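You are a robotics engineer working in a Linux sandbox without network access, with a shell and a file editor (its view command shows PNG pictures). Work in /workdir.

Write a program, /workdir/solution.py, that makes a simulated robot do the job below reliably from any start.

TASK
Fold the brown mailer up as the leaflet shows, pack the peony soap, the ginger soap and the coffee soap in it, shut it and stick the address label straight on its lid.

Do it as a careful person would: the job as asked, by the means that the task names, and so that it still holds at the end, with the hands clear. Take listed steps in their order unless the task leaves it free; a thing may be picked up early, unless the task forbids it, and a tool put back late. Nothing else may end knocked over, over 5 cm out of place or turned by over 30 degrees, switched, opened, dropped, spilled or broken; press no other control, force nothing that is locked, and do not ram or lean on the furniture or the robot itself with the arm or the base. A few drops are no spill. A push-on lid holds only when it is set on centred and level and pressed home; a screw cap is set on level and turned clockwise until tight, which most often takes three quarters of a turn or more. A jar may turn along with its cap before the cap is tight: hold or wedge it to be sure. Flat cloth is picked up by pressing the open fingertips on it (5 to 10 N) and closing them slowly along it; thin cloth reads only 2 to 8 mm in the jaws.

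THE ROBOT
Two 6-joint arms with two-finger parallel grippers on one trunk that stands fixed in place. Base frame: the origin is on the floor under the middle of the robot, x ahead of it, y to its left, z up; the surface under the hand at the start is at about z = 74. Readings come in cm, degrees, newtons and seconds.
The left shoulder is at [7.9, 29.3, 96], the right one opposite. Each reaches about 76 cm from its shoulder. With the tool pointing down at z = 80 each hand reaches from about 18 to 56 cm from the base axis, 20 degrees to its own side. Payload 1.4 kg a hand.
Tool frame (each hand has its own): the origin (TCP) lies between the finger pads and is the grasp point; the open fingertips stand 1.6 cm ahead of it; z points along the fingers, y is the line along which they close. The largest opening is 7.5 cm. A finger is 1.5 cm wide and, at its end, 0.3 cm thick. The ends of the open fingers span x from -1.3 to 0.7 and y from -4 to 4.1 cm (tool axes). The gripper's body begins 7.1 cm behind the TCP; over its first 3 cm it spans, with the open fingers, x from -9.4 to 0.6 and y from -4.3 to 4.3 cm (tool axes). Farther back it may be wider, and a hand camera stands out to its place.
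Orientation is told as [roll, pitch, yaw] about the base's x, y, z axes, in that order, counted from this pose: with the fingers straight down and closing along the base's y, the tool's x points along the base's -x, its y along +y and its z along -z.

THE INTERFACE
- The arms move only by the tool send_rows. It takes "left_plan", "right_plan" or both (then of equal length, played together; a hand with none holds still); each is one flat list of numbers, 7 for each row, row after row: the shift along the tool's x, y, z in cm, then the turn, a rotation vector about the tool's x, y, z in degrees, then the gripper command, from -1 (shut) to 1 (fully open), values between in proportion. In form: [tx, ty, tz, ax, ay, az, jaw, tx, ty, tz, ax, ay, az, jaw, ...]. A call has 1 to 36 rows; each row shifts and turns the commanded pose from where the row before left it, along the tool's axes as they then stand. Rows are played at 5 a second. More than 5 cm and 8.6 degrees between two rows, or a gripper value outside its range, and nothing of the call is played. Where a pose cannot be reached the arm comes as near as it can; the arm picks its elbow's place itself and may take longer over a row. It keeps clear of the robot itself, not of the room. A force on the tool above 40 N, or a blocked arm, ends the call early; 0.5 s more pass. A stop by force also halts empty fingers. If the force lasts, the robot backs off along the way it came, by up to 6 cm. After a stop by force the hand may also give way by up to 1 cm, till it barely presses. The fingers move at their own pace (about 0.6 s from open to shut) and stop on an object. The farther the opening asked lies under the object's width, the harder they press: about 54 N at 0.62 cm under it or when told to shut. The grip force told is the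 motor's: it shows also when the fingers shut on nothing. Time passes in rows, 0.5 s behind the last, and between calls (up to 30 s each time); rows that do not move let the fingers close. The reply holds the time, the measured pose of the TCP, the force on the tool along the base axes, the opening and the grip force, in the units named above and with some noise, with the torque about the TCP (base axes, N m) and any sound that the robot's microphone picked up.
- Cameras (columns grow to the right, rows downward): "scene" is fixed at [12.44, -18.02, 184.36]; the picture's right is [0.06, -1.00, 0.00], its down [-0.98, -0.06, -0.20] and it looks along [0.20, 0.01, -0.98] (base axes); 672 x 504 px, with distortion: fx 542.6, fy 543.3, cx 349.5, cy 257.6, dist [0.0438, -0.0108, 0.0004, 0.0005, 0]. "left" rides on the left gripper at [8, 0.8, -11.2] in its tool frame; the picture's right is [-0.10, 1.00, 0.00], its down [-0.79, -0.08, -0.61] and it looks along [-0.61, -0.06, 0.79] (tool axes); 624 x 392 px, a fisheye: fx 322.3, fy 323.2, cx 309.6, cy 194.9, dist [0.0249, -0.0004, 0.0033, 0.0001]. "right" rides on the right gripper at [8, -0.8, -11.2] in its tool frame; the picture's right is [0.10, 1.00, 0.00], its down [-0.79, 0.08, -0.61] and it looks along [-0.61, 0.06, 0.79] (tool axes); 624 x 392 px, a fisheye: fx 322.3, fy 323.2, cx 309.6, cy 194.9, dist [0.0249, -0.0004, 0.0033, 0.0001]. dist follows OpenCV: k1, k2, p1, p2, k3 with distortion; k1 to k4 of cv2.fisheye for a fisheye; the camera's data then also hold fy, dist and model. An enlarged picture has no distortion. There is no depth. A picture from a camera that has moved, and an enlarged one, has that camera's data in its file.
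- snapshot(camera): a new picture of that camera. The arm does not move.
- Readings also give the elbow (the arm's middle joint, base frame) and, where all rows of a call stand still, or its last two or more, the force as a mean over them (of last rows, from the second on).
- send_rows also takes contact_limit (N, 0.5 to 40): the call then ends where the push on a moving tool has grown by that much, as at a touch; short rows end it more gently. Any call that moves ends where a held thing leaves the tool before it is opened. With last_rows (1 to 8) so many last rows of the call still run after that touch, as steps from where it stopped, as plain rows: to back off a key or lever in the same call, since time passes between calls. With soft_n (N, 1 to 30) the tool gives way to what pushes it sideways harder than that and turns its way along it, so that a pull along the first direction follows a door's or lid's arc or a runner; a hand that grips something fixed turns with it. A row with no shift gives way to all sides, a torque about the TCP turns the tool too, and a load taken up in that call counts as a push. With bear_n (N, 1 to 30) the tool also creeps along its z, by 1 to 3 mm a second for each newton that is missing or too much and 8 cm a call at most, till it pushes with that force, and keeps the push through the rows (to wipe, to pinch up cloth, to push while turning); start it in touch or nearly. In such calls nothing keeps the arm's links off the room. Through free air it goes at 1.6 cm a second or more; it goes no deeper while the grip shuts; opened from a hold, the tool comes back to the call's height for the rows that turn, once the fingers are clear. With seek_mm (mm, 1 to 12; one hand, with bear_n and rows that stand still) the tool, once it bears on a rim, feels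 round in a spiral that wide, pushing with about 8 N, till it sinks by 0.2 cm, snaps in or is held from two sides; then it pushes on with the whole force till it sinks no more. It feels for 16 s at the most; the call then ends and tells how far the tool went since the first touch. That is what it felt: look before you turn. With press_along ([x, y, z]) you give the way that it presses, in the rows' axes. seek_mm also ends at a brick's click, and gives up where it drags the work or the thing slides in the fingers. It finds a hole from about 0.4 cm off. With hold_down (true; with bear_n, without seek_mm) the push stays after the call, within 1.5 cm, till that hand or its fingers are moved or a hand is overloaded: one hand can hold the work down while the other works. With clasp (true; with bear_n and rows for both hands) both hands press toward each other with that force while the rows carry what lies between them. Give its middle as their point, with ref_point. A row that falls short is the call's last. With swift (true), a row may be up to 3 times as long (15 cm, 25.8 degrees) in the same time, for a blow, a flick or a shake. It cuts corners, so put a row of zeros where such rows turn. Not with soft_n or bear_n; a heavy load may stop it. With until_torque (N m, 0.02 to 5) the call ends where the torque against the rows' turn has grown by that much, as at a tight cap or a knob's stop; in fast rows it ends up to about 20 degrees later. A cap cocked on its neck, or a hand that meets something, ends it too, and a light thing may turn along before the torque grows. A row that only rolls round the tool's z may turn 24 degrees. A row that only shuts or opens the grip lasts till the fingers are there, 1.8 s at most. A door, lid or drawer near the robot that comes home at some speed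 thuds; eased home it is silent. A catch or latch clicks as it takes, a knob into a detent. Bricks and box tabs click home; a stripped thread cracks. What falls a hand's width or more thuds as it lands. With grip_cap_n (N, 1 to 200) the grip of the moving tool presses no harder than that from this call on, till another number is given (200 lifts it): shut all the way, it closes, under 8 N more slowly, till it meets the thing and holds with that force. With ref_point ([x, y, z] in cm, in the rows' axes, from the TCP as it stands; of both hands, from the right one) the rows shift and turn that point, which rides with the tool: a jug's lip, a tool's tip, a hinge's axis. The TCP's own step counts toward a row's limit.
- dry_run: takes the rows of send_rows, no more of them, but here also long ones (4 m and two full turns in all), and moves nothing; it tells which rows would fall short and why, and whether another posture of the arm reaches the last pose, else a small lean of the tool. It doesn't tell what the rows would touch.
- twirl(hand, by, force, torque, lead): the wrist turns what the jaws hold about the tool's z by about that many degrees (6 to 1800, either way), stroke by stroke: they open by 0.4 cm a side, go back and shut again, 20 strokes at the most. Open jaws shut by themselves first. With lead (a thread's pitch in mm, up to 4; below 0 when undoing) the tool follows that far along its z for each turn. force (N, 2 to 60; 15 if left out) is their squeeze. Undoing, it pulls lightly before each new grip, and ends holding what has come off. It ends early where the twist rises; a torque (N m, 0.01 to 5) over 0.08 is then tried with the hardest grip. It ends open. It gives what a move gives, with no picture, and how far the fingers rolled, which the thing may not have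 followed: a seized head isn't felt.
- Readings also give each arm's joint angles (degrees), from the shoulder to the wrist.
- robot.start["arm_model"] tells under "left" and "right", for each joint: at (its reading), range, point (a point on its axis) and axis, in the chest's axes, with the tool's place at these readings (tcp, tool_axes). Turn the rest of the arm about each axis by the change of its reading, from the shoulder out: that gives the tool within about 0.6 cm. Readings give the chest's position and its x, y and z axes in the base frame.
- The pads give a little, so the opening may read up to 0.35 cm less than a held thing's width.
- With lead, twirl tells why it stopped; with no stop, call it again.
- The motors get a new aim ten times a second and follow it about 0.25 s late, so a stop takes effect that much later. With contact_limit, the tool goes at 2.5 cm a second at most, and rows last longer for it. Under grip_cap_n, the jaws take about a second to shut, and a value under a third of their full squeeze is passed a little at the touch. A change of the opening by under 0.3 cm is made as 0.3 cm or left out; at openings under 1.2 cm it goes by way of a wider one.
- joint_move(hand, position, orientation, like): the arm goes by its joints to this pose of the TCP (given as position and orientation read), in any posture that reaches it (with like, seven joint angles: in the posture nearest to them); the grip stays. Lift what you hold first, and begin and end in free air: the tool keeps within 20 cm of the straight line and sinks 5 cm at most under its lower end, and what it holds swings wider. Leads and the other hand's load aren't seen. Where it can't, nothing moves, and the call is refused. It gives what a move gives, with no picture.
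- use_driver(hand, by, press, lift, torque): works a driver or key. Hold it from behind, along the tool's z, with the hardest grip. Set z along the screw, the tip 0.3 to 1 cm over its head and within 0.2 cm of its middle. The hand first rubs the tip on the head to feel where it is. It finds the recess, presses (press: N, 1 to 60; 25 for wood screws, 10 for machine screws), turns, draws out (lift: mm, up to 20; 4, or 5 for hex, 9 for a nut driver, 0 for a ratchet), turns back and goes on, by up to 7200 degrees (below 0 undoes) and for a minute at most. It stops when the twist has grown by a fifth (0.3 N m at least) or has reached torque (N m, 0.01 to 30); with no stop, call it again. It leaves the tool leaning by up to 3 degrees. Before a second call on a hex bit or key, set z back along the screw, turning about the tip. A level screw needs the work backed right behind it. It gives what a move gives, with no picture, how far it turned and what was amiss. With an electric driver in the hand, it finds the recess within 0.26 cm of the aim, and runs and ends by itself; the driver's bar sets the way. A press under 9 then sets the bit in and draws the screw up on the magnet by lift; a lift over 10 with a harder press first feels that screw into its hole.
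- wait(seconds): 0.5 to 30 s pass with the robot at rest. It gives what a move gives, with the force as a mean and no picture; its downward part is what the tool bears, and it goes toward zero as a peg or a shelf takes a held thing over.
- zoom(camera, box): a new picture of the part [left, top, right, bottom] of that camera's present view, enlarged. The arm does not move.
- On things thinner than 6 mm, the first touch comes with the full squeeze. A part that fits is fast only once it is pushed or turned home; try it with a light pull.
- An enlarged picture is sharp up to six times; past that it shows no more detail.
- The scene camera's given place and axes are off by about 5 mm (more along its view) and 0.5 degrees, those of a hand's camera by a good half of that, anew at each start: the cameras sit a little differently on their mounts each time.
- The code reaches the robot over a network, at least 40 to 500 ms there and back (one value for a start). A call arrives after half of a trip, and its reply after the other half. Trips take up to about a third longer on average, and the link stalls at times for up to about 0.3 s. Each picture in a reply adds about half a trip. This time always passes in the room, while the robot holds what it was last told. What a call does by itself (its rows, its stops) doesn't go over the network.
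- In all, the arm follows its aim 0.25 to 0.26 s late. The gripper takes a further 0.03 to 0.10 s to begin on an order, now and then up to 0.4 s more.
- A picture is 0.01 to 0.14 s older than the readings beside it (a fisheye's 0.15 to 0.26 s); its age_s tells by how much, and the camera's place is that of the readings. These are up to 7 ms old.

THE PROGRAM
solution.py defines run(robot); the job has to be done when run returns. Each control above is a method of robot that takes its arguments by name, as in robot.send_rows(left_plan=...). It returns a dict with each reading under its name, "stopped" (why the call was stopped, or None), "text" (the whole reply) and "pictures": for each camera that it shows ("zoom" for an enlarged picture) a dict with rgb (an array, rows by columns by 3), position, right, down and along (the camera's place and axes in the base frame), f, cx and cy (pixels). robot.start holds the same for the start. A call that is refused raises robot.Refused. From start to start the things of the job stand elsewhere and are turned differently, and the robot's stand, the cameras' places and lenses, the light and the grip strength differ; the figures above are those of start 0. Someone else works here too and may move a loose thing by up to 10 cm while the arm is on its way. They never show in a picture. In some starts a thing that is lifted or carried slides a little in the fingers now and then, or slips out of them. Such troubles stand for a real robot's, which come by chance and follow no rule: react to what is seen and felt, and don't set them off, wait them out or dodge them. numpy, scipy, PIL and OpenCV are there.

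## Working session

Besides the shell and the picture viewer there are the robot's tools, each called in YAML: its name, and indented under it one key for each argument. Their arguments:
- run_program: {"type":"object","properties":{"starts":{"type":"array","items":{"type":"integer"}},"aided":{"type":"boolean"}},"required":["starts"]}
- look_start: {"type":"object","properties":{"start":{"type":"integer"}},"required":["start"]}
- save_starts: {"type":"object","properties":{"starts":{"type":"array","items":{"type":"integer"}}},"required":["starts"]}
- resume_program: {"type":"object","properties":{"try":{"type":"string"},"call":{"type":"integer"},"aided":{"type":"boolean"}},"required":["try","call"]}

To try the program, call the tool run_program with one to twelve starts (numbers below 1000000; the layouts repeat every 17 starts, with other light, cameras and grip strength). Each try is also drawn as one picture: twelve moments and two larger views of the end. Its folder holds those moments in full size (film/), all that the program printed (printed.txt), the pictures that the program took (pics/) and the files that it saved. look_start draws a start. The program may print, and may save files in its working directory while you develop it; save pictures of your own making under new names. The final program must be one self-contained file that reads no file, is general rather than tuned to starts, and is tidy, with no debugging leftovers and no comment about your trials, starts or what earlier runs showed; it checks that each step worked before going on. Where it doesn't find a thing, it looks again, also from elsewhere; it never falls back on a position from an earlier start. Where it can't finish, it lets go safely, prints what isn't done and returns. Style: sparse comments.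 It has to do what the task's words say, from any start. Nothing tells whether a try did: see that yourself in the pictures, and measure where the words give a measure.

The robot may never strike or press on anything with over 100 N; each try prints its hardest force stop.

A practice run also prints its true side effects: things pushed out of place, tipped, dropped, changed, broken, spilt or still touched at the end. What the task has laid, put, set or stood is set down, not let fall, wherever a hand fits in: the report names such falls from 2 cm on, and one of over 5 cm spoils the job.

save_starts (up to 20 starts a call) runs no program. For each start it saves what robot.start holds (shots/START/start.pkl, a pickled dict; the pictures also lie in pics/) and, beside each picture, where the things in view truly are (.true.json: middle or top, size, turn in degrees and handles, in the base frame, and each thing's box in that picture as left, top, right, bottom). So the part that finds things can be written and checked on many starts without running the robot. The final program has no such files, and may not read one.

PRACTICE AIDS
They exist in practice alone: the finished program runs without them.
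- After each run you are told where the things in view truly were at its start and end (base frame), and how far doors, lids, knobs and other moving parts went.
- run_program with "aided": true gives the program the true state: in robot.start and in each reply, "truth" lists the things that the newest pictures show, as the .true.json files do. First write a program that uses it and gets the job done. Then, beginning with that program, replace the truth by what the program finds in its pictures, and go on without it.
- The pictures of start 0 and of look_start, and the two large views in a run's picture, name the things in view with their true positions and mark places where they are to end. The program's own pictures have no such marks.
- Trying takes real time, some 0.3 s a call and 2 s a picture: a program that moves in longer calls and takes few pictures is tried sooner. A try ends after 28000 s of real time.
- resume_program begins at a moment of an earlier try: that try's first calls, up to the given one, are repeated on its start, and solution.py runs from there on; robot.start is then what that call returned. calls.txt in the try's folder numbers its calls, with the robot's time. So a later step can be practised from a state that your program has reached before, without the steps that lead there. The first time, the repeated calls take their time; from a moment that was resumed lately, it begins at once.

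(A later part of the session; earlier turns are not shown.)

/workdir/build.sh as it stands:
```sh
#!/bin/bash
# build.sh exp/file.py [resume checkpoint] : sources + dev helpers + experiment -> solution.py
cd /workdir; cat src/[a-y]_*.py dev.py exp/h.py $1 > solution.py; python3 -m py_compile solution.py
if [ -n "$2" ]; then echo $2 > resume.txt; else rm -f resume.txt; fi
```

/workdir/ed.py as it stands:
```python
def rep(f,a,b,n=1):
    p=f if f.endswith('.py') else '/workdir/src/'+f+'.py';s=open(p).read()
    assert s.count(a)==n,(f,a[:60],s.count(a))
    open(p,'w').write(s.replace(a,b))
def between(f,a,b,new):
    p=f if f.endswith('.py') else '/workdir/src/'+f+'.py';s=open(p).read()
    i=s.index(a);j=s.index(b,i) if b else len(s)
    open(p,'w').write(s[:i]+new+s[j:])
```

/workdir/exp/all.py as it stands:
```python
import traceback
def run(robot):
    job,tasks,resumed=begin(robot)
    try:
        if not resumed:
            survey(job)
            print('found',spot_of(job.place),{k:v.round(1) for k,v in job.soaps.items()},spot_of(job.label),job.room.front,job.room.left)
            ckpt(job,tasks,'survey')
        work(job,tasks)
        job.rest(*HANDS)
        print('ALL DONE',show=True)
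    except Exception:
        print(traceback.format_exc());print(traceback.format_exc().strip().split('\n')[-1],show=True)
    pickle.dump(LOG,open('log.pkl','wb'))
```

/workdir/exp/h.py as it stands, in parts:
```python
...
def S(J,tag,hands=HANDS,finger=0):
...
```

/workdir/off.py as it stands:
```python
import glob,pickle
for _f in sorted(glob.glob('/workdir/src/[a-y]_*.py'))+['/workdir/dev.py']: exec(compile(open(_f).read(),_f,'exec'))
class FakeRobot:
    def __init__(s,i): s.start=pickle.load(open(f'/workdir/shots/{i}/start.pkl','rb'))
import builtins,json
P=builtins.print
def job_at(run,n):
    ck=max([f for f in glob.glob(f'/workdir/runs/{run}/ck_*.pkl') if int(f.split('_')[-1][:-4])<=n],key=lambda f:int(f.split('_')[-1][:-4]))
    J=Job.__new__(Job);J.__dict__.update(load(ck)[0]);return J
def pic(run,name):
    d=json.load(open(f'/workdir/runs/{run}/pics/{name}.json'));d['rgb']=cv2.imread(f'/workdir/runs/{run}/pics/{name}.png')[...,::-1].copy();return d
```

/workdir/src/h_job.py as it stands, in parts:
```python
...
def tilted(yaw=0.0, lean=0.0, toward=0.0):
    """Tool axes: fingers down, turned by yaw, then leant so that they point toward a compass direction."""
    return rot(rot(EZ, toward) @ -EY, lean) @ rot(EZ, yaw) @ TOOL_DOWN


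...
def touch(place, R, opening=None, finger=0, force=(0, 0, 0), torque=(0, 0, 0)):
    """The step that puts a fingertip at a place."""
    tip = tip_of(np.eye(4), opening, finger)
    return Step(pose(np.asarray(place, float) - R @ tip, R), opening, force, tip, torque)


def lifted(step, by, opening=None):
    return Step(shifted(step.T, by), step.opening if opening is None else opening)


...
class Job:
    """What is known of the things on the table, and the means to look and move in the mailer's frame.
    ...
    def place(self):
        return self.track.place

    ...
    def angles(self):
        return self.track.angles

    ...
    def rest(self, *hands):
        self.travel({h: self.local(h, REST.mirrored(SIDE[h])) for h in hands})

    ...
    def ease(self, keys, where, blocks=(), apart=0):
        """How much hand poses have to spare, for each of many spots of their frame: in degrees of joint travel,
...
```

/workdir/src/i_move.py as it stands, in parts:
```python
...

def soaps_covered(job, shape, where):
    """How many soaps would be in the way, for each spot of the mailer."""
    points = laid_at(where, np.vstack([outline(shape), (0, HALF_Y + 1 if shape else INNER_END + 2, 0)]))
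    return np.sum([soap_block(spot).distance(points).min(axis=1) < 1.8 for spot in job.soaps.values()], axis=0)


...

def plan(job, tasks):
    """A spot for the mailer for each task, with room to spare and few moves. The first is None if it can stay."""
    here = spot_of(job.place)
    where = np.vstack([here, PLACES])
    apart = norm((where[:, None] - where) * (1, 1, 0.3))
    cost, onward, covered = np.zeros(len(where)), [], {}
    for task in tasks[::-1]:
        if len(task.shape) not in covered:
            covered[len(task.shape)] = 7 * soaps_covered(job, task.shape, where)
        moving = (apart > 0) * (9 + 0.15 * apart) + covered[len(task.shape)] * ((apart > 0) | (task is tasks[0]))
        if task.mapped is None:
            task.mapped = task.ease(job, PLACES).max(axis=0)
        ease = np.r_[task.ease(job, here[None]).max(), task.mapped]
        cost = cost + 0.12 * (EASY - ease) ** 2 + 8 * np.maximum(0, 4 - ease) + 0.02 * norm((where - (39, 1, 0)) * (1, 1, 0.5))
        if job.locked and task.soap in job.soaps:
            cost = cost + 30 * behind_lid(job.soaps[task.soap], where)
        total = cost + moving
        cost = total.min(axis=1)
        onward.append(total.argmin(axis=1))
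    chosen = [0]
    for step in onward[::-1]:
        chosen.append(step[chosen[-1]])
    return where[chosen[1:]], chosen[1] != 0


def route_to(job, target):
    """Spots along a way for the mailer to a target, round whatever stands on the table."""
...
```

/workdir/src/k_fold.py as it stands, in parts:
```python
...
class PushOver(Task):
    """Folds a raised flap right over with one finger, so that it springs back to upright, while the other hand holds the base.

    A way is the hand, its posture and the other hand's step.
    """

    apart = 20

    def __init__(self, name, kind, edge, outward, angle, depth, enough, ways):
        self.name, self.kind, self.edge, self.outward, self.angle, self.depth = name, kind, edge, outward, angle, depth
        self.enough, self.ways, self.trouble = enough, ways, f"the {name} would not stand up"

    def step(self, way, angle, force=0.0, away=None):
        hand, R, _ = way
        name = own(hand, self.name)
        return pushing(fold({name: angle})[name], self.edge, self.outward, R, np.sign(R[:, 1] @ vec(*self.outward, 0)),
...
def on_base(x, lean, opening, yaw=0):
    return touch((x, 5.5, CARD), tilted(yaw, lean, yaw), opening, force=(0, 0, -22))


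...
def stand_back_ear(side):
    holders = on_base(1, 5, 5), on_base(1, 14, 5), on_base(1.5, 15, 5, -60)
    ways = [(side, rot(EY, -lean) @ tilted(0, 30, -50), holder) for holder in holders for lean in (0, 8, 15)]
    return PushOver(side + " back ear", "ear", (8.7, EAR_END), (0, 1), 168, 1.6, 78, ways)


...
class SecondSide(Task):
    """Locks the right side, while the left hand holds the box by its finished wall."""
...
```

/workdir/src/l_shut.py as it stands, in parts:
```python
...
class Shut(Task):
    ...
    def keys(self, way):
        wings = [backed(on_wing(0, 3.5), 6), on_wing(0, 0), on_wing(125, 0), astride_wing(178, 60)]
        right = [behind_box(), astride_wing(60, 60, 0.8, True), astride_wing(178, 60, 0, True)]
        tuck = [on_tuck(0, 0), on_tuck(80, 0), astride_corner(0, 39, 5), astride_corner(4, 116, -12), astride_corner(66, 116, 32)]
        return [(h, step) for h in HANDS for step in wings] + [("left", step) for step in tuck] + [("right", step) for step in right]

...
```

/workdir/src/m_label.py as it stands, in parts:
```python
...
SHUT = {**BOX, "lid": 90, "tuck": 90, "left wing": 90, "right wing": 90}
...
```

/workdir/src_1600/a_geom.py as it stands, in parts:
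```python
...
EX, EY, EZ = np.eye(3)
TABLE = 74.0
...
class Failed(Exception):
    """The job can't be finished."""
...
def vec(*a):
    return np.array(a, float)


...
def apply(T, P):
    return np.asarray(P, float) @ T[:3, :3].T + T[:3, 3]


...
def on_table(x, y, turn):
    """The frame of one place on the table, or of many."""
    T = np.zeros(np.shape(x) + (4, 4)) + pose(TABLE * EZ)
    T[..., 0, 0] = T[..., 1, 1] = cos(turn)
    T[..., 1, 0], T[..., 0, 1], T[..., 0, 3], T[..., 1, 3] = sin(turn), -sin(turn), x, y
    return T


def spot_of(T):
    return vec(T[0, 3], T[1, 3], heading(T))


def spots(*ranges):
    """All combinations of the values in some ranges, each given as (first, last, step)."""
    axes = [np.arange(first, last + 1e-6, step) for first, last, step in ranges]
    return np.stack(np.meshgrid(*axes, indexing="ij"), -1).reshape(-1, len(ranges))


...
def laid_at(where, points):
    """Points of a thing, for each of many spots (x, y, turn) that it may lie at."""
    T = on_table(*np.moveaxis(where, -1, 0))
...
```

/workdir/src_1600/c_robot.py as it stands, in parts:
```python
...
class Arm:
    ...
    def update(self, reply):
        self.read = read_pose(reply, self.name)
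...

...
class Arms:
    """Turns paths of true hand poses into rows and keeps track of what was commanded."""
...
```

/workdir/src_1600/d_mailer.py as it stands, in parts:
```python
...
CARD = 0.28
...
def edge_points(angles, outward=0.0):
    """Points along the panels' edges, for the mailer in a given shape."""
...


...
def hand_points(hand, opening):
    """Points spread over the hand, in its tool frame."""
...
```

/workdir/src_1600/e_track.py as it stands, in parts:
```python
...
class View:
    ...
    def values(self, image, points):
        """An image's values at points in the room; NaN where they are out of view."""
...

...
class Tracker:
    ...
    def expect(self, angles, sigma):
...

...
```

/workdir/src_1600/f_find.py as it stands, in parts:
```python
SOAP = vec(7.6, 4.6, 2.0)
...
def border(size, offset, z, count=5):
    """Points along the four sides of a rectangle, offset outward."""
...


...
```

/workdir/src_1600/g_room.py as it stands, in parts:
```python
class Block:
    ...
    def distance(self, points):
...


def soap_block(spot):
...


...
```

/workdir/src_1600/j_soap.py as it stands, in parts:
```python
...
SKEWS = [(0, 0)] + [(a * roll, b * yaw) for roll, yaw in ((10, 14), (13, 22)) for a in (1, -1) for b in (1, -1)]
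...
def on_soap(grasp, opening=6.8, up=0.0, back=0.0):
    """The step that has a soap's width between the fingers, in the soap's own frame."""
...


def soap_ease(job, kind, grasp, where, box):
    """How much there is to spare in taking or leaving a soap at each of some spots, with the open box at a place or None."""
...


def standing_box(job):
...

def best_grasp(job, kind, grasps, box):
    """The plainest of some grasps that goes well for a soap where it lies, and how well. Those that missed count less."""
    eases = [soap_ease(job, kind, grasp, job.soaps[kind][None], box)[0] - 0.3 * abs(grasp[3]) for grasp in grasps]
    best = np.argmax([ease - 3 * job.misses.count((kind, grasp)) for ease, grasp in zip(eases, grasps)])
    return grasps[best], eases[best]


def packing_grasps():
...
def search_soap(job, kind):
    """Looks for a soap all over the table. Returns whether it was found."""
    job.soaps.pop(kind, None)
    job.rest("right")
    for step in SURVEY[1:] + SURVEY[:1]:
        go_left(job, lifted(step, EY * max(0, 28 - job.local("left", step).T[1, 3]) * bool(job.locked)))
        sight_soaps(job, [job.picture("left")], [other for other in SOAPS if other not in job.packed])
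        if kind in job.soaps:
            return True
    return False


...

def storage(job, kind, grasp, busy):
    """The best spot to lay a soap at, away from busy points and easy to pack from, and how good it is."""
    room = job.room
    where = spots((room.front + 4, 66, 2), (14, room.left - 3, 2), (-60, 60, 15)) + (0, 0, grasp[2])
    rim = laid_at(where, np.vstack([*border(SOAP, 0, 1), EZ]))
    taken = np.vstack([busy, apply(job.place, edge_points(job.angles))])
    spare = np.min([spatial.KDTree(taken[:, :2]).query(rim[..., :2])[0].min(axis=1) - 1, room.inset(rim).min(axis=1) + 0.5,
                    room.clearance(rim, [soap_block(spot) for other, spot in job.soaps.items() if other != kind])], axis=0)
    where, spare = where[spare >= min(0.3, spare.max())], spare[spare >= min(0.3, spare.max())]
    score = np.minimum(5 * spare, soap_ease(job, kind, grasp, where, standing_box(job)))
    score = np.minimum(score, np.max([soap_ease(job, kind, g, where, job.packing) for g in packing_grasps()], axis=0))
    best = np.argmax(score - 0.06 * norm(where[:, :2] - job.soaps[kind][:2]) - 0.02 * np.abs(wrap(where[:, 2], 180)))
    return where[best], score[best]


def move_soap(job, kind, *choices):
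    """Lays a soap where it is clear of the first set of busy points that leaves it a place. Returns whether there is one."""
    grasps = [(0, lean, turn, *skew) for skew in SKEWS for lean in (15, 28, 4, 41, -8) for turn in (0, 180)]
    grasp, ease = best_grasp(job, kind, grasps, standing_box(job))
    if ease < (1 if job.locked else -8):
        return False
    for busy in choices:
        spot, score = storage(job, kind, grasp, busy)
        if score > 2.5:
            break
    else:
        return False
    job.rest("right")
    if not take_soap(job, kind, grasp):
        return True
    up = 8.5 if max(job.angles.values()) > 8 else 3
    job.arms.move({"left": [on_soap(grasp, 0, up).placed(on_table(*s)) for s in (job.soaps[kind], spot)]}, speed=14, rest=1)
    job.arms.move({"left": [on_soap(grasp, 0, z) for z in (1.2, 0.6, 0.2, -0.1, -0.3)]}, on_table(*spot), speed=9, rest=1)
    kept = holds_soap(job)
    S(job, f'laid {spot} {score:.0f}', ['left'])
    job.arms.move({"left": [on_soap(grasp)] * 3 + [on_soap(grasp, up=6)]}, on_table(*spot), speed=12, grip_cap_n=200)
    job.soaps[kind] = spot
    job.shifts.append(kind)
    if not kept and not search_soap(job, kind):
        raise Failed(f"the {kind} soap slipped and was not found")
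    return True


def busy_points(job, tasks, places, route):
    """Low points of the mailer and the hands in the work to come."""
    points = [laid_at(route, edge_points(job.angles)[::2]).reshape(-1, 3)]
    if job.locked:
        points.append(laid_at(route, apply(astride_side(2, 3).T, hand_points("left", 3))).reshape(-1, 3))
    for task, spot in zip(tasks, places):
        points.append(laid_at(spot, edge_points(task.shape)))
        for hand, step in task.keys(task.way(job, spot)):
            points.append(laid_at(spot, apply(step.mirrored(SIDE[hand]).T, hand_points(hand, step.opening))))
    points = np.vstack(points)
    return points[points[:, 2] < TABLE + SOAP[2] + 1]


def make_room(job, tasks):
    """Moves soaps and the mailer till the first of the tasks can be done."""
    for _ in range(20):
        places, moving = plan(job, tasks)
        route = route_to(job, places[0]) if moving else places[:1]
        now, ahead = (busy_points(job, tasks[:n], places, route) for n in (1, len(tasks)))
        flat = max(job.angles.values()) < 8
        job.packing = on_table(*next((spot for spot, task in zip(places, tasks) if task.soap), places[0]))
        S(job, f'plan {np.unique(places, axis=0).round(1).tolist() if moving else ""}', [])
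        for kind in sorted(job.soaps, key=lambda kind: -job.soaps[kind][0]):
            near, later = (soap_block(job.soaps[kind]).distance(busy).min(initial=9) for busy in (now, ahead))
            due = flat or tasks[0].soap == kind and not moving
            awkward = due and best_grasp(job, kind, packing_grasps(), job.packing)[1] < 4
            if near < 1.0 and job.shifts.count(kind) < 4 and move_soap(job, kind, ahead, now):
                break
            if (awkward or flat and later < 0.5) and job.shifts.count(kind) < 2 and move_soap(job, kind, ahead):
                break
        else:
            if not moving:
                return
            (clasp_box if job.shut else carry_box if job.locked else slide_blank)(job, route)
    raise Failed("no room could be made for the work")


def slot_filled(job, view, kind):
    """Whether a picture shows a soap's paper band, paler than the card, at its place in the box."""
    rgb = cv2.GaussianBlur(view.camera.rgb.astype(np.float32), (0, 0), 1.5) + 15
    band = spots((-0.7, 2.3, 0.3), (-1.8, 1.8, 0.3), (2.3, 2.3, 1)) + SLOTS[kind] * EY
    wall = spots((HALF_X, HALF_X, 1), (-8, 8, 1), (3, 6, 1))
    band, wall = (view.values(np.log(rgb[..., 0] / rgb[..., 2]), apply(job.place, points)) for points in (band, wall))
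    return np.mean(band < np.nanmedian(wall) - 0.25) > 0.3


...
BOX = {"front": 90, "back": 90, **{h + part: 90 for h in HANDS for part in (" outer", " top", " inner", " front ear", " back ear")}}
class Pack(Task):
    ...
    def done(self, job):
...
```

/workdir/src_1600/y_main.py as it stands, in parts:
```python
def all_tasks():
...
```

```bash
cd /workdir && cat > /tmp/t3.py <<'E'
exec(open('/workdir/off.py').read())
print=P
J=job_at('091_start14',49)
T=stand_back_ear('left')
W=np.array([[43.5,18,0],[43,14,0],[42,12,0],[45,10,-18],[42,8,-15],[42,16,10],[42,20,10]])
for w in T.ways[:3]:
  for h,s in T.keys(w)[:4]:
    print(h,J.ease([(h,s)],W).round(0),end=' ')
  print()
for yaw,lean,tw in ((0,5,0),(0,14,0),(0,25,0),(-60,15,-60),(-60,22,-60),(-60,30,-60),(-45,30,-45),(-30,25,-30)):
    s=touch((1.5,5.5,CARD),tilted(yaw,lean,tw),5)
    print(yaw,lean,J.ease([('right',s),('right',lifted(s,8*EZ))],W).round(0),[J.ease(T.keys((w[0],w[1],s)),W,apart=20).round(0) for w in T.ways[:3]])
E
python3 /tmp/t3.py
```

```text
left [14. 14. 14. 14. 14. 14. 14.] left [14. 14. 14. 14. 14. 14. 14.] left [14. 14. 14. 14. 14. 14. 14.] left [14. 14. 14. 14. 14. 14. 14.] 
left [14. 14. 14. 14. 14. 14. 14.] left [14. 14. 14. 14. 14. 14. 14.] left [14. 14. 14. 14. 14. 14. 14.] left [14. 14. 14. 14. 14. 14. 14.] 
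left [14. 14. 14. 14. 14. 14. 14.] left [14. 14. 14. 14. 14. 14. 14.] left [14. 14. 14. 14. 14. 14. 14.] left [14. 14. 14. 14. 14. 14. 14.] 
0 5 [-75. -44. -24. -13.  14. -63. -91.] [array([-75., -44., -24., -13.,  -9., -63., -91.]), array([-75., -44., -24., -13.,  -3., -63., -91.]), array([-75., -44., -24., -13.,   3., -63., -91.])]
0 14 [-48. -16.   5.   7.  14. -31. -60.] [array([-48., -16.,  -6., -16., -12., -31., -60.]), array([-48., -16.,  -3., -13.,  -9., -31., -60.]), array([-48., -16.,   1.,  -9.,  -4., -31., -60.])]
0 25 [-15.  14.  14.  14.  14.   9. -22.] [array([-15.,  -9.,  -7., -17., -13.,  -4., -22.]), array([-15.,  -8.,  -6., -17., -12.,  -4., -22.]), array([-15.,  -6.,  -4., -15., -10.,  -2., -22.])]
-60 15 [-39.  -8.  13.  14.  14. -25. -53.] [array([-39.,  -8.,  -6., -16., -12., -25., -53.]), array([-39.,  -8.,  -2., -13.,  -8., -25., -53.]), array([-39.,  -8.,   2.,  -8.,  -4., -25., -53.])]
-60 22 [ -8.  14.  14.  14.  14.   4. -24.] [array([ -8.,   0.,   2.,  -9.,  -4.,   4., -24.]), array([ -8.,   3.,   5.,  -6.,  -1.,   4., -24.]), array([ -8.,   6.,   8.,  -3.,   2.,   4., -24.])]
-60 30 [14. 14. 14. 14. 14. 14. 10.] [array([ 5.,  8., 10., -1.,  4., 13.,  9.]), array([ 6., 10., 12.,  1.,  6., 14., 10.]), array([ 8., 12., 14.,  3.,  8., 14., 10.])]
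-45 30 [14. 14. 14. 14. 14. 14. 14.] [array([ 3.,  6.,  8., -3.,  2., 11.,  7.]), array([ 4.,  8., 10., -2.,  3., 12.,  8.]), array([ 5.,  9., 12.,  1.,  5., 14., 10.])]
-30 25 [ 4. 14. 14. 14. 14. 14. -7.] [array([-4., -0.,  2., -9., -4.,  4., -7.]), array([-3.,  1.,  3., -8., -4.,  5., -7.]), array([-2.,  3.,  5., -6., -1.,  7., -7.])]
```

```bash
cd /workdir && cat > /tmp/e1.py <<'E'
exec(open('/workdir/ed.py').read())
rep('k_fold',"    apart = 20\n","    apart = 18.5\n")
rep('k_fold',"on_base(1, 14, 5), on_base(1.5, 15, 5, -60)","on_base(1, 14, 5), on_base(1.5, 22, 5, -60), on_base(1.5, 30, 5, -60)")
rep('j_soap','''    eases = [soap_ease(job, kind, grasp, job.soaps[kind][None], box)[0] - 0.3 * abs(grasp[3]) for grasp in grasps]
    best = np.argmax([ease - 3 * job.misses.count((kind, grasp)) for ease, grasp in zip(eases, grasps)])
    return grasps[best], eases[best]''','''    eases = [soap_ease(job, kind, grasp, job.soaps[kind][None], box)[0] - 0.3 * abs(grasp[3]) - 3 * job.misses.count((kind, grasp))
             for grasp in grasps]
    return grasps[np.argmax(eases)], max(eases)''')
rep('j_soap','''def storage(job, kind, grasp, busy):
    """The best spot to lay a soap at, away from busy points and easy to pack from, and how good it is."""''','''def storage(job, kind, grasp, busy, interim):
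    """The best spot to lay a soap at, away from busy points and, unless it is an interim one, easy to pack from; and how good it is."""''')
rep('j_soap','''    score = np.minimum(score, np.max([soap_ease(job, kind, g, where, job.packing) for g in packing_grasps()], axis=0))
''','''    if not interim:
        score = np.minimum(score, np.max([soap_ease(job, kind, g, where, job.packing) for g in packing_grasps()], axis=0))
''')
between('j_soap','def move_soap(job, kind, *choices):','    job.rest("right")\n    if not take_soap','''def move_soap(job, kind, *choices):
    """Lays a soap aside by the first choice of storage that leaves it a place. Returns whether there is one."""
    options = [best_grasp(job, kind, [(*hold, turn, *skew) for skew in SKEWS for turn in (0, 180)], standing_box(job)) for hold in MOVING]
    options.sort(key=lambda option: -option[1])
    least = np.clip(options[0][1], 1 if job.locked else -8, 6)
    for choice, grasp in itertools.product(choices, [grasp for grasp, ease in options if ease >= least]):
        spot, score = storage(job, kind, grasp, *choice)
        if score > 2.5:
            break
    else:
        return False
''')
rep('j_soap','SKEWS =','MOVING = [(0, 15), (0, 28), (0, 4), (0, 41), (0, -8), (-2.4, 48)]\nSKEWS =')
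between('j_soap','def make_room(job, tasks):','def slot_filled','''def make_room(job, tasks):
    """Moves soaps and the mailer till the first of the tasks can be done."""
    stuck = set()
    for _ in range(20):
        places, moving = plan(job, tasks, stuck)
        route = route_to(job, places[0]) if moving else places[:1]
        now, ahead = (busy_points(job, tasks[:n], places, route) for n in (1, len(tasks)))
        flat = max(job.angles.values()) < 8
        job.packing = on_table(*next((spot for spot, task in zip(places, tasks) if task.soap), places[0]))
        S(job, f'plan {np.unique(places, axis=0).round(1).tolist() if moving else ""} {stuck or ""}', [])
        for kind in sorted(job.soaps.keys() - stuck, key=lambda kind: -job.soaps[kind][0]):
            near, later = (soap_block(job.soaps[kind]).distance(busy).min(initial=9) for busy in (now, ahead))
            due = flat or tasks[0].soap == kind and not moving
            awkward = due and best_grasp(job, kind, packing_grasps(), job.packing)[1] < 4
            if near < 1.0:
                if job.shifts.count(kind) >= 5 or not move_soap(job, kind, (ahead, False), (now, False), (now, True)):
                    stuck.add(kind)
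                break
            if (awkward or flat and later < 0.5) and job.shifts.count(kind) < 2 + 3 * bool(job.locked) and move_soap(job, kind, (ahead, False)):
                break
        else:
            if not moving:
                return
            (clasp_box if job.shut else carry_box if job.locked else slide_blank)(job, route)
    raise Failed("no room could be made for the work")


''')
rep('i_move','''def soaps_covered(job, shape, where):
    """How many soaps would be in the way, for each spot of the mailer."""''','''def soaps_covered(job, shape, where, stuck):
    """How many soaps would be in the way, for each spot of the mailer. Those that can't be moved count fivefold."""''')
rep('i_move',"    return np.sum([soap_block(spot).distance(points).min(axis=1) < 1.8 for spot in job.soaps.values()], axis=0)",
"""    return np.sum([(soap_block(spot).distance(points).min(axis=1) < 1.8) * (5 if kind in stuck else 1)
                   for kind, spot in job.soaps.items()], axis=0)""")
rep('i_move',"def plan(job, tasks):","def plan(job, tasks, stuck):")
rep('i_move',"soaps_covered(job, task.shape, where)","soaps_covered(job, task.shape, where, stuck)")
E
python3 /tmp/e1.py; cat ed.py; sed -n '/^def move_soap/,/^def busy/p' src/j_soap.py
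```

```text
def rep(f,a,b,n=1):
    p=f if f.endswith('.py') else '/workdir/src/'+f+'.py';s=open(p).read()
    assert s.count(a)==n,(f,a[:60],s.count(a))
    open(p,'w').write(s.replace(a,b))
def between(f,a,b,new):
    p=f if f.endswith('.py') else '/workdir/src/'+f+'.py';s=open(p).read()
    i=s.index(a);j=s.index(b,i) if b else len(s)
    open(p,'w').write(s[:i]+new+s[j:])
def move_soap(job, kind, *choices):
    """Lays a soap aside by the first choice of storage that leaves it a place. Returns whether there is one."""
    options = [best_grasp(job, kind, [(*hold, turn, *skew) for skew in SKEWS for turn in (0, 180)], standing_box(job)) for hold in MOVING]
    options.sort(key=lambda option: -option[1])
    least = np.clip(options[0][1], 1 if job.locked else -8, 6)
    for choice, grasp in itertools.product(choices, [grasp for grasp, ease in options if ease >= least]):
        spot, score = storage(job, kind, grasp, *choice)
        if score > 2.5:
            break
    else:
        return False
    job.rest("right")
    if not take_soap(job, kind, grasp):
        return True
    up = 8.5 if max(job.angles.values()) > 8 else 3
    job.arms.move({"left": [on_soap(grasp, 0, up).placed(on_table(*s)) for s in (job.soaps[kind], spot)]}, speed=14, rest=1)
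    job.arms.move({"left": [on_soap(grasp, 0, z) for z in (1.2, 0.6, 0.2, -0.1, -0.3)]}, on_table(*spot), speed=9, rest=1)
    kept = holds_soap(job)
    S(job, f'laid {spot} {score:.0f}', ['left'])
    job.arms.move({"left": [on_soap(grasp)] * 3 + [on_soap(grasp, up=6)]}, on_table(*spot), speed=12, grip_cap_n=200)
    job.soaps[kind] = spot
    job.shifts.append(kind)
    if not kept and not search_soap(job, kind):
        raise Failed(f"the {kind} soap slipped and was not found")
    return True


def busy_points(job, tasks, places, route):
```

```bash
cd /workdir && cat > dryplan.py <<'E'
exec(open('/workdir/off.py').read())
import sys,time
print=P
def S(J,tag,*a):
    if tag.startswith('laid'): print('     ',tag)
def take_soap(J,kind,grasp): print('   take',kind,grasp,J.soaps[kind].round(0));return True
def holds_soap(J): return True
Job.rest=lambda *a:None
Arms.move=lambda *a,**k:None
def slide_blank(J,route): print('   move',route[-1]);J.track.place=on_table(*route[-1])
carry_box=clasp_box=slide_blank
def dry(run,moved=None):
    J=job_at(run,14);J.misses=[];J.shifts=[];J.packing=None
    if moved: J.soaps.update({k:np.array(v,float) for k,v in moved.items()})
    print('=====',run,spot_of(J.place).round(0),{k:v.round(0).tolist() for k,v in J.soaps.items()},J.room.front,J.room.left)
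    tasks=all_tasks()
    for i,t in enumerate(tasks):
        t0=time.time()
        make_room(J,tasks[i:]);sp=spot_of(J.place);e=t.ease(J,sp[None])[:,0]
        near={k:round(float(soap_block(s).distance(busy_points(J,[t],[sp],sp[None])).min(initial=9)),1) for k,s in J.soaps.items()}
        print(f'{t.trouble[4:22]:20s} way {e.argmax()} ease {e.max():.0f} {time.time()-t0:.1f}s',{k:v for k,v in near.items() if v<1} or '',end=' ')
        if t.soap: print(best_grasp(J,t.soap,packing_grasps(),J.place),end='');J.soaps.pop(t.soap)
        print()
        if isinstance(t,Pry): J.track.expect({t.name:22},1)
        elif hasattr(t,'name'): J.track.expect({t.name:88},1)
        elif isinstance(t,FirstSide): J.locked.append('left');J.track.expect(SecondSide.shape,1)
        elif isinstance(t,SecondSide): J.locked.append('right');J.track.expect(BOX,1)
        elif isinstance(t,Shut): J.shut=True;J.track.expect(SHUT,1)
if __name__=='__main__':
    for r in sys.argv[1:]:
        if '+' in r: dry(r[:-1],{'peony':(74.75,33.1,165)})
        else: dry(r)
E
python3 dryplan.py 091_start14+ 091_start14
```

```text
===== 091_start14 [46.  9. 24.] {'peony': [75.0, 33.0, 165.0], 'ginger': [56.0, 38.0, 3.0], 'coffee': [46.0, 38.0, 173.0]} 34.5 46.5
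   take peony (-2.4, 48, 180, 13, -22) [ 75.  33. 165.]
      laid [ 64.5  42.  240. ] 4
   take peony (0, 41, 180, 13, -22) [ 64.  42. 240.]
      laid [ 64.5  42.  195. ] 5
   take ginger (0, 15, 0, 0, 0) [56. 38.  3.]
      laid [54.5 42.   0. ] 4
front flap would n   way 1 ease 6 27.6s  
   take coffee (0, 41, 180, 0, 0) [ 46.  38. 173.]
      laid [ 62.5  20.  120. ] 3
   move [43.5 18.   0. ]
left back ear flap   way 0 ease 14 12.0s  
left inner flap wo   way 2 ease 14 2.8s  
right back ear fla   way 4 ease 14 2.7s  
right inner flap w   way 4 ease 12 2.5s  
front would not st   way 3 ease 14 2.9s  
left front ear wou   way 0 ease 11 2.4s  
right front ear wo   way 0 ease 13 2.3s  
left back ear woul   way 11 ease 14 2.7s  
right back ear wou   way 1 ease 14 2.7s  
   take ginger (0, 15, 0, 0, 0) [54. 42.  0.]
      laid [ 54.5  42.  -45. ] 3
   move [ 42.   8. -15.]
left side did not    way 0 ease 3 11.3s {'coffee': -1.8} 
   move [43.5 24.  10. ]
right side did not   way 0 ease 7 2.7s  
   move [ 45.   2. -10.]
peony soap is not    way 0 ease 14 2.4s  ((0.8, 36, 180, 0, 0), np.float64(14.0))
ginger soap is not   way 0 ease 14 0.9s  ((0, 30, 0, 0, 0), np.float64(14.0))
coffee soap is not   way 0 ease 14 0.7s  ((1.5, 42, 180, 0, 0), np.float64(14.0))
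   move [42.  6. -5.]
lid is not shut      way 0 ease -4 1.3s  
   move [42.  8.  0.]
label is not on th   way 0 ease 10 1.4s  
===== 091_start14 [46.  9. 24.] {'peony': [70.0, 37.0, 161.0], 'ginger': [56.0, 38.0, 3.0], 'coffee': [46.0, 38.0, 173.0]} 34.5 46.5
   take peony (-2.4, 48, 180, 0, 0) [ 70.  37. 161.]
      laid [ 64.5  42.  210. ] 3
   take ginger (0, 28, 0, 0, 0) [56. 38.  3.]
      laid [54.5 42.   0. ] 4
front flap would n   way 1 ease 6 23.2s  
   take coffee (0, 41, 180, 0, 0) [ 46.  38. 173.]
      laid [ 62.5  20.  120. ] 3
   move [43.5 18.   0. ]
left back ear flap   way 0 ease 14 11.6s  
left inner flap wo   way 2 ease 14 3.1s  
right back ear fla   way 4 ease 14 2.9s  
right inner flap w   way 4 ease 12 3.0s  
front would not st   way 3 ease 14 3.1s  
left front ear wou   way 0 ease 11 2.7s  
right front ear wo   way 0 ease 13 2.5s  
left back ear woul   way 11 ease 14 3.1s  
right back ear wou   way 1 ease 14 2.8s  
   take ginger (0, 15, 0, 0, 0) [54. 42.  0.]
      laid [ 54.5  42.  -45. ] 3
   move [ 42.   8. -15.]
left side did not    way 0 ease 3 12.6s {'coffee': -1.8} 
   move [43.5 24.  10. ]
right side did not   way 0 ease 7 3.0s  
   move [ 45.   2. -10.]
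peony soap is not    way 0 ease 14 2.6s  ((0.8, 36, 180, 0, 0), np.float64(14.0))
ginger soap is not   way 0 ease 14 1.0s  ((0, 30, 0, 0, 0), np.float64(14.0))
coffee soap is not   way 0 ease 14 1.0s  ((1.5, 42, 180, 0, 0), np.float64(14.0))
   move [42.  6. -5.]
lid is not shut      way 0 ease -4 1.5s  
   move [42.  8.  0.]
label is not on th   way 0 ease 10 1.5s  
```

```bash
cd /workdir && sed -n 60,124p src/d_mailer.py; ls runs/*/ck_1[0-4].pkl | awk -F/ '{print $2}' | awk -F_ '{a[$2]=$0} END{for(k in a) printf "%s ", a[k]}'
```

```text
def sides_of(outline):
    """Start, end and outward normal of each side of a polygon."""
    a = np.array(outline, float)
    b = np.roll(a, -1, axis=0)
    t = unit(b - a) * np.sign(np.sum(a[:, 0] * b[:, 1] - a[:, 1] * b[:, 0]))
    return a, b, np.column_stack([t[:, 1], -t[:, 0]])


def panel_bounds():
    """Each panel's convex outline as rows of (normal, distance)."""
    bounds = np.tile(vec(0, 0, 1), (len(NAMES), 12, 1))
    for k, name in enumerate(NAMES):
        a, _, n = sides_of(cv2.convexHull(np.float32(PANELS[name][3]))[:, 0])
        bounds[k, :len(a)] = np.column_stack([n, dot(a, n)])
    return bounds


BOUNDS = panel_bounds()


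def depth_in(points):
    """How far flat points (..., panel, 2) lie inside their panels."""
    return np.min(BOUNDS[..., 2] - dot(points[..., None, :], BOUNDS[..., :2]), axis=-1)


def edge_samples(step=0.7):
    """Points along all panel outlines: panel, place, outward normal, and the panel across a crease or -1."""
    rows = []
    for k, name in enumerate(NAMES):
        for a, b, n in zip(*sides_of(PANELS[name][3])):
            count = max(1, int(norm(b - a) / step))
            for s in (np.arange(count) + 0.5) / count:
                p = a + s * (b - a)
                across = np.flatnonzero(depth_in(np.tile(p + 0.05 * n, (len(NAMES), 1))) > 0)
                rows.append((k, *p, 0, *n, 0, across[0] if len(across) else -1))
    rows = np.array(rows)
    return rows[:, 0].astype(int), rows[:, 1:4], rows[:, 4:7], rows[:, 7].astype(int)


EDGE_PANEL, EDGE_POINT, EDGE_NORMAL, EDGE_ACROSS = edge_samples()
CARRIES = np.array([[c in moved_by(name) for c in CREASES] for name in NAMES], float)


def edge_points(angles, outward=0.0):
    """Points along the panels' edges, for the mailer in a given shape."""
    F = np.array(list(fold(angles).values()))[EDGE_PANEL]
    return dot(F[:, :3, :3], (EDGE_POINT + outward * EDGE_NORMAL)[:, None]) + F[:, :3, 3]


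def hits(frames, eye, points):
    """For each ray from eye through a point and each panel: where it meets it, in units of the point's range."""
    back = np.array([inv(F) for F in frames])
    origin = back[:, :3, :3] @ eye + back[:, :3, 3]
    ray = np.einsum("kij,nj->nki", back[:, :3, :3], points - eye)
    t = (CARD / 2 - origin[:, 2]) / np.where(np.abs(ray[..., 2]) < 1e-9, 1e-9, ray[..., 2])
    inside = depth_in(origin[:, :2] + t[..., None] * ray[..., :2]) > 0
    return np.where(inside & (t > 0), t, np.inf)


def box_corners(x, y, z):
    return np.array([(a, b, c) for a in x for b in y for c in z], float)


087_start0 087_start1 088_start2 087_start4 088_start5 087_start6 089_start7 091_start11 089_start8 091_start9 091_start14 
```

```bash
cd /workdir && cat > /tmp/e1.py <<'E'
exec(open('/workdir/ed.py').read())
rep('j_soap','def storage(job','''def footprint(shape):
    return np.vstack([edge_points(shape), edge_points(shape, -3)[::2]])


def storage(job''')
rep('j_soap',"apply(job.place, edge_points(job.angles))])","apply(job.place, footprint(job.angles))])")
rep('j_soap',"points.append(laid_at(spot, edge_points(task.shape)))","points.append(laid_at(spot, footprint(task.shape)))")
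rep('j_soap','''def move_soap(job, kind, *choices):
    """Lays a soap aside by the first choice of storage that leaves it a place. Returns whether there is one."""''','''def move_soap(job, kind, choices, enough=2.5):
    """Lays a soap aside by the first choice of storage that leaves it a place good enough. Returns whether there is one."""''')
rep('j_soap',"if score > 2.5:","if score > enough:")
between('j_soap','            if near < 1.0:','        else:\n            if not moving','''            if near < 1.0:
                if job.shifts.count(kind) >= 5 or not move_soap(job, kind, [(ahead, False), (now, False), (now, True)]):
                    stuck.add(kind)
                break
            if job.shifts.count(kind) < (2 if flat else 5) and (awkward or flat and later < 0.5):
                if move_soap(job, kind, [(ahead, False)], 6 if flat and later >= 0.5 else 2.5):
                    break
''')
rep('j_soap',"job.packing)[1] < 4","job.packing)[1] < (2 if kind in job.shifts else 4)")
E
python3 /tmp/e1.py; (python3 dryplan.py 091_start14+ 091_start14 087_start0 088_start2 091_start11 > /tmp/d1.txt 2>&1 &  python3 dryplan.py  088_start5 087_start4 087_start6 087_start1 091_start9 > /tmp/d2.txt 2>&1; wait); cat /tmp/d1.txt /tmp/d2.txt | grep -vE "ease 1[0-4] [0-9.]*s *(\(\(.*1[0-4]\.[0-9]*\)\))?$"
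```

```text
===== 091_start14 [46.  9. 24.] {'peony': [75.0, 33.0, 165.0], 'ginger': [56.0, 38.0, 3.0], 'coffee': [46.0, 38.0, 173.0]} 34.5 46.5
   take ginger (0, 15, 0, 0, 0) [56. 38.  3.]
      laid [56.5 42.   0. ] 14
   take coffee (0, 41, 180, 0, 0) [ 46.  38. 173.]
      laid [ 64.5  38.  165. ] 4
front flap would n   way 1 ease 6 28.6s  
   move [43.5 18.   0. ]
   move [ 42.   8. -15.]
left side did not    way 0 ease 3 5.4s  
   move [43.5 24.  10. ]
right side did not   way 0 ease 7 3.0s  
   move [43.5  8.   0. ]
   take peony (-2.4, 48, 180, 10, 14) [ 75.  33. 165.]
      laid [ 48.5  34.  180. ] 14
   move [42.  6. -5.]
lid is not shut      way 0 ease -4 1.5s  
   move [42.  8.  0.]
===== 091_start14 [46.  9. 24.] {'peony': [70.0, 37.0, 161.0], 'ginger': [56.0, 38.0, 3.0], 'coffee': [46.0, 38.0, 173.0]} 34.5 46.5
   take ginger (0, 15, 0, 0, 0) [56. 38.  3.]
      laid [56.5 42.   0. ] 14
front flap would n   way 1 ease 6 22.3s  
   move [43.5 18.   0. ]
left back ear flap   way 0 ease 14 12.8s {'coffee': -2.0} 
left inner flap wo   way 2 ease 14 8.6s {'coffee': -2.0} 
right back ear fla   way 4 ease 14 8.3s {'coffee': -2.0} 
right inner flap w   way 4 ease 12 8.4s {'coffee': -2.0} 
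front would not st   way 3 ease 14 7.6s {'coffee': -2.0} 
   move [46.5 10.  25. ]
   take ginger (0, 28, 0, 0, 0) [56. 42.  0.]
      laid [ 60.5  42.  -15. ] 10
   move [ 46.5  10.  -25. ]
left back ear woul   way 11 ease 5 2.7s  
   take coffee (0, 15, 180, 0, 0) [ 46.  38. 173.]
      laid [ 42.5  40.  180. ] 14
   move [ 42.   8. -15.]
left side did not    way 0 ease 3 6.9s  
   move [43.5 24.  10. ]
right side did not   way 0 ease 7 2.5s  
   move [43.5  8.   0. ]
   take peony (0, 41, 180, 10, 14) [ 70.  37. 161.]
      laid [ 64.5  30.  150. ] 14
   move [42.  6. -5.]
lid is not shut      way 0 ease -4 1.5s  
   move [42.  8.  0.]
===== 087_start0 [ 44.  -3. -31.] {'peony': [26.0, 17.0, 1.0], 'ginger': [38.0, 25.0, 97.0], 'coffee': [50.0, 24.0, 162.0]} 19.5 32.5
   take coffee (0, 15, 180, 0, 0) [ 50.  24. 162.]
      laid [ 49.5  28.  180. ] 13
   take ginger (0, 15, 180, 0, 0) [38. 25. 97.]
      laid [ 29.5  26.  240. ] 10
   take peony (0, -8, 0, 13, 22) [26. 17.  1.]
      laid [25.5 16.  60. ] 7
   move [40.5 -2.   0. ]
   move [39.  4.  0.]
right side did not   way 0 ease 7 2.7s  
peony soap is not    way 0 ease 14 1.2s  ((0.8, 36, 180, 0, 0), np.float64(7.106391381638736))
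===== 088_start2 [  51.   20. -112.] {'coffee': [53.0, 40.0, 82.0], 'peony': [30.0, 47.0, 8.0], 'ginger': [42.0, 44.0, 85.0]} 24.5 51.5
   take coffee (0, 15, 0, 0, 0) [53. 40. 82.]
      laid [54.5 48.   0. ] 8
   take peony (0, 4, 0, 0, 0) [30. 47.  8.]
      laid [32.5 44.  45. ] 14
   move [ 43.5  16.  -20. ]
   take ginger (-2.4, 48, 0, 0, 0) [42. 44. 85.]
      laid [64.5 38.   0. ] 14
   move [39. 12. -5.]
right front ear wo   way 0 ease 9 2.3s  
left side did not    way 5 ease 7 2.7s  
   move [39. 24.  5.]
right side did not   way 0 ease 9 3.0s  
   move [36.  6.  5.]
lid is not shut      way 0 ease 6 0.6s  
===== 091_start11 [41. 10. 21.] {'coffee': [52.0, 36.0, 141.0], 'peony': [31.0, 40.0, 93.0], 'ginger': [40.0, 42.0, 22.0]} 25.5 46.5
   take coffee (0, 15, 180, 0, 0) [ 52.  36. 141.]
      laid [ 51.5  38.  180. ] 14
   move [39. 10. -5.]
right inner flap w   way 5 ease 7 3.4s  
right front ear wo   way 0 ease 9 3.0s  
   move [42. 20.  0.]
   move [37.5  2.   5. ]
peony soap is not    way 0 ease 14 2.4s  ((-1.8, 17, 0, 0, 0), np.float64(6.585861679968787))
lid is not shut      way 0 ease 9 0.5s  
===== 088_start5 [ 32.  12. -10.] {'coffee': [53.0, 38.0, 33.0], 'peony': [26.0, 45.0, 139.0], 'ginger': [38.0, 46.0, 88.0]} 19.5 51.5
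   move [42. 14. 15.]
right inner flap w   way 2 ease 9 3.4s  
   move [ 37.5  14.  -10. ]
left side did not    way 1 ease 9 3.1s  
   move [40.5 24.   0. ]
   move [36.  4.  5.]
peony soap is not    way 0 ease 14 2.9s  ((-1.2, 22, 0, 0, 0), np.float64(5.188085306966368))
lid is not shut      way 0 ease 6 0.8s  
===== 087_start4 [42.  8. 19.] {'ginger': [45.0, 38.0, 83.0], 'coffee': [60.0, 37.0, 75.0], 'peony': [34.0, 39.0, 81.0]} 29.5 46.5
   take ginger (0, 15, 0, 0, 0) [45. 38. 83.]
      laid [45.5 40.   0. ] 14
   move [39.  6.  5.]
   move [ 42.   8. -10.]
   move [39.  4.  0.]
lid is not shut      way 0 ease 5 0.5s  
===== 087_start6 [ 44.   2. -11.] {'peony': [37.0, 27.0, 64.0], 'ginger': [47.0, 34.0, 108.0], 'coffee': [57.0, 28.0, 23.0]} 29.5 41.5
   take coffee (0, 15, 0, 0, 0) [57. 28. 23.]
      laid [57.5 34.   0. ] 14
   take ginger (0, 28, 180, 0, 0) [ 47.  34. 108.]
      laid [ 47.5  38.  180. ] 8
   take peony (0, 15, 0, 0, 0) [37. 27. 64.]
      laid [35.5 38.  15. ] 5
   move [39.  8. -5.]
right front ear wo   way 0 ease 9 2.2s  
   move [40.5 14.  10. ]
   move [39.  0.  0.]
===== 087_start1 [46. -0.  0.] {'peony': [30.0, 29.0, 96.0], 'ginger': [38.0, 28.0, 122.0], 'coffee': [65.0, 25.0, 156.0]} 24.5 36.5
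   take ginger (0, -8, 180, 0, 0) [ 38.  28. 122.]
      laid [ 46.5  32.  180. ] 14
   move [40.5  0.   0. ]
   move [ 43.5   0.  -20. ]
   move [39.  0.  0.]
===== 091_start9 [31.  1.  3.] {'peony': [27.0, 32.0, 47.0], 'ginger': [39.0, 35.0, 42.0], 'coffee': [51.0, 26.0, 32.0]} 20.5 41.5
   take coffee (0, 15, 0, 0, 0) [51. 26. 32.]
      laid [56.5 34.   0. ] 14
   take ginger (0, 15, 0, 0, 0) [39. 35. 42.]
      laid [36.5 36.  30. ] 9
   take peony (0, 28, 0, 10, 14) [27. 32. 47.]
      laid [ 62.5  26.  -15. ] 12
   move [ 40.5   8.  -10. ]
   move [ 43.5  16.  -20. ]
   move [37.5  2.   5. ]
lid is not shut      way 0 ease 9 0.6s  
```

```bash
cd /workdir && cat > /tmp/e1.py <<'E'
exec(open('/workdir/ed.py').read())
rep('j_soap','''def move_soap(job, kind, choices, enough=2.5):
    """Lays a soap aside by the first choice of storage that leaves it a place good enough. Returns whether there is one."""''','''def aside(job, kind, choices, enough=2.5):
    """A grasp and a spot for laying a soap aside, by the first choice of storage that is good enough, or None."""''')
rep('j_soap','''        if score > enough:
            break
    else:
        return False
''','''        if score > enough:
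            return grasp, spot


def move_soap(job, kind, choices, enough=2.5):
    """Lays a soap aside. Returns whether there is a place for it."""
    found = aside(job, kind, choices, enough)
    if not found:
        return False
    grasp, spot = found
''')
rep('j_soap',"S(job, f'laid {spot} {score:.0f}', ['left'])","S(job, f'laid {spot}', ['left'])")
rep('j_soap','def busy_points(job','''def give_way(job, kind, busy):
    """Moves another soap off a place where this one can be laid. Returns whether that helps."""
    for other in [other for other in job.soaps if other != kind and job.shifts.count(other) < 3]:
        lying = job.soaps.pop(other)
        found = aside(job, kind, [(busy, True)], 4)
        job.soaps[other] = lying
        if found:
            needed = laid_at(found[1], np.vstack([border(SOAP, 0, 1)[0], apply(on_soap(found[0]).T, hand_points("left", 6.8))]))
            if move_soap(job, other, [(np.vstack([busy, needed[needed[:, 2] < TABLE + SOAP[2] + 1]]), True)]):
                return True
    return False


def busy_points(job''')
rep('j_soap','''                if job.shifts.count(kind) >= 5 or not move_soap(job, kind, [(ahead, False), (now, False), (now, True)]):
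''','''                choices = [(ahead, False), (now, False), (now, True)]
                if job.shifts.count(kind) >= 5 or not (move_soap(job, kind, choices) or give_way(job, kind, now)):
''')
rep('j_soap',"spots((room.front + 4, 66, 2)","spots((room.front + 4, 75 if interim else 66, 2)")
E
python3 /tmp/e1.py; grep -n "def border" -A8 src/*.py | cut -c1-170; python3 dryplan.py 091_start14 | grep -vE "ease 1[0-4] [0-9.]*s *(\(\(.*1[0-4]\.[0-9]*\)\))?$"
```

```text
src/f_find.py:17:def border(size, offset, z, count=5):
src/f_find.py-18-    """Points along the four sides of a rectangle, offset outward."""
src/f_find.py-19-    a, b, n = sides_of(box_corners((-1, 1), (-1, 1), (0,))[[0, 1, 3, 2], :2] * size[:2] / 2)
src/f_find.py-20-    points = a[:, None] + (b - a)[:, None] * (np.arange(count)[:, None] + 0.5) / count + offset * n[:, None]
src/f_find.py-21-    return np.dstack([points, np.full((4, count), z)])
src/f_find.py-22-
src/f_find.py-23-
src/f_find.py-24-def mailer_scores(views, place, angles, where):
src/f_find.py-25-    """How well the pictures show card inside the mailer's outline and none outside, for each spot."""
===== 091_start14 [46.  9. 24.] {'peony': [70.0, 37.0, 161.0], 'ginger': [56.0, 38.0, 3.0], 'coffee': [46.0, 38.0, 173.0]} 34.5 46.5
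   take ginger (0, 15, 0, 0, 0) [56. 38.  3.]
      laid [56.5 42.   0. ]
front flap would n   way 1 ease 6 21.6s  
   move [43.5 18.   0. ]
left back ear flap   way 0 ease 14 15.4s {'coffee': -2.0} 
   take peony (-2.4, 48, 180, 13, -22) [ 70.  37. 161.]
      laid [ 74.5  34.  210. ]
   take coffee (0, 41, 180, 0, 0) [ 46.  38. 173.]
      laid [ 64.5  38.  165. ]
   move [ 42.   8. -15.]
left side did not    way 0 ease 3 4.6s  
   move [43.5 24.  10. ]
right side did not   way 0 ease 7 3.0s  
   move [43.5  8.   0. ]
   take peony (-2.4, 48, 180, 13, -22) [ 74.  34. 210.]
      laid [ 64.5  28.  165. ]
   move [43.5  6.   0. ]
   move [42.  6. -5.]
lid is not shut      way 0 ease -4 1.6s  
   move [42.  8.  0.]
```

```bash
cd /workdir && cat > /tmp/e1.py <<'E'
exec(open('/workdir/ed.py').read())
rep('j_soap',"found = aside(job, kind, [(busy, True)], 4)","found = aside(job, kind, [(busy, True)])")
rep('j_soap',"np.vstack([border(SOAP, 0, 1)[0], apply","np.vstack([*border(SOAP, 0, 1), apply")
E
python3 /tmp/e1.py; python3 dryplan.py 091_start14 | grep -vE "ease 1[0-4] [0-9.]*s *(\(\(.*1[0-4]\.[0-9]*\)\))?$"; ./build.sh exp/all.py
```

```text
===== 091_start14 [46.  9. 24.] {'peony': [70.0, 37.0, 161.0], 'ginger': [56.0, 38.0, 3.0], 'coffee': [46.0, 38.0, 173.0]} 34.5 46.5
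   take ginger (0, 15, 0, 0, 0) [56. 38.  3.]
      laid [56.5 42.   0. ]
front flap would n   way 1 ease 6 21.9s  
   move [43.5 18.   0. ]
left back ear flap   way 0 ease 14 16.6s {'coffee': -2.0} 
   take peony (-2.4, 48, 180, 13, -22) [ 70.  37. 161.]
      laid [ 74.5  34.  210. ]
   take coffee (0, 41, 180, 0, 0) [ 46.  38. 173.]
      laid [ 64.5  38.  165. ]
   move [ 42.   8. -15.]
left side did not    way 0 ease 3 4.8s  
   move [43.5 24.  10. ]
right side did not   way 0 ease 7 2.7s  
   move [43.5  8.   0. ]
   take peony (-2.4, 48, 180, 13, -22) [ 74.  34. 210.]
      laid [ 64.5  28.  165. ]
   move [43.5  6.   0. ]
   move [42.  6. -5.]
lid is not shut      way 0 ease -4 1.5s  
   move [42.  8.  0.]
```

```bash
cd /workdir && cat > /tmp/t4.py <<'E'
import sys;sys.argv=['x']
exec(open('/workdir/dryplan.py').read())
_st=storage
def storage(J,kind,grasp,busy,interim):
    r=_st(J,kind,grasp,busy,interim)
    if interim: print('      st',kind,grasp,list(J.soaps),r[0],round(r[1],1))
    return r
_all=all_tasks
def all_tasks(): return _all()
J=job_at('091_start14',14);J.misses=[];J.shifts=[];J.packing=None
J.soaps['ginger']=vec(56.5,42,0);J.track.expect({'front':22},1)
make_room(J,all_tasks()[1:])
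E
python3 /tmp/t4.py
```

```text
      st coffee (0, 15, 180, 0, 0) ['peony', 'ginger', 'coffee'] [ 72.5  42.  165. ] -138.3
      st coffee (0, 28, 180, 0, 0) ['peony', 'ginger', 'coffee'] [ 72.5  42.  165. ] -85.0
      st coffee (0, 4, 180, 0, 0) ['peony', 'ginger', 'coffee'] [ 72.5  42.  165. ] -182.6
      st coffee (0, 41, 180, 0, 0) ['peony', 'ginger', 'coffee'] [ 72.5  42.  165. ] -33.0
      st coffee (-2.4, 48, 180, 0, 0) ['peony', 'ginger', 'coffee'] [ 74.5  42.  180. ] -3.9
      st coffee (0, -8, 180, 0, 0) ['peony', 'ginger', 'coffee'] [ 74.5  42.  135. ] -225.0
      st coffee (0, 15, 180, 0, 0) ['ginger', 'coffee'] [ 64.5  38.  165. ] -54.5
      st coffee (0, 28, 180, 0, 0) ['ginger', 'coffee'] [ 64.5  40.  180. ] 1.9
      st coffee (0, 4, 180, 0, 0) ['ginger', 'coffee'] [ 64.5  40.  120. ] -86.6
      st coffee (0, 41, 180, 0, 0) ['ginger', 'coffee'] [ 68.5  40.  195. ] 12.9
      st peony (0, 41, 180, 13, 22) ['ginger', 'coffee', 'peony'] [ 74.5  34.  165. ] -34.9
      st peony (-2.4, 48, 180, 13, -22) ['ginger', 'coffee', 'peony'] [ 74.5  34.  165. ] -1.6
      st coffee (0, 15, 180, 0, 0) ['coffee', 'peony'] [ 56.5  42.  180. ] 13.5
      st ginger (0, 15, 0, 0, 0) ['coffee', 'peony', 'ginger'] [ 72.5  42.  -15. ] -138.3
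      st ginger (0, 28, 0, 0, 0) ['coffee', 'peony', 'ginger'] [ 72.5  42.  -15. ] -85.0
      st ginger (0, 41, 0, 0, 0) ['coffee', 'peony', 'ginger'] [ 72.5  42.  -15. ] -33.0
      st ginger (-2.4, 48, 0, 13, 22) ['coffee', 'peony', 'ginger'] [ 74.5  42.  -45. ] 1.9
   move [43.5 18.   0. ]
```

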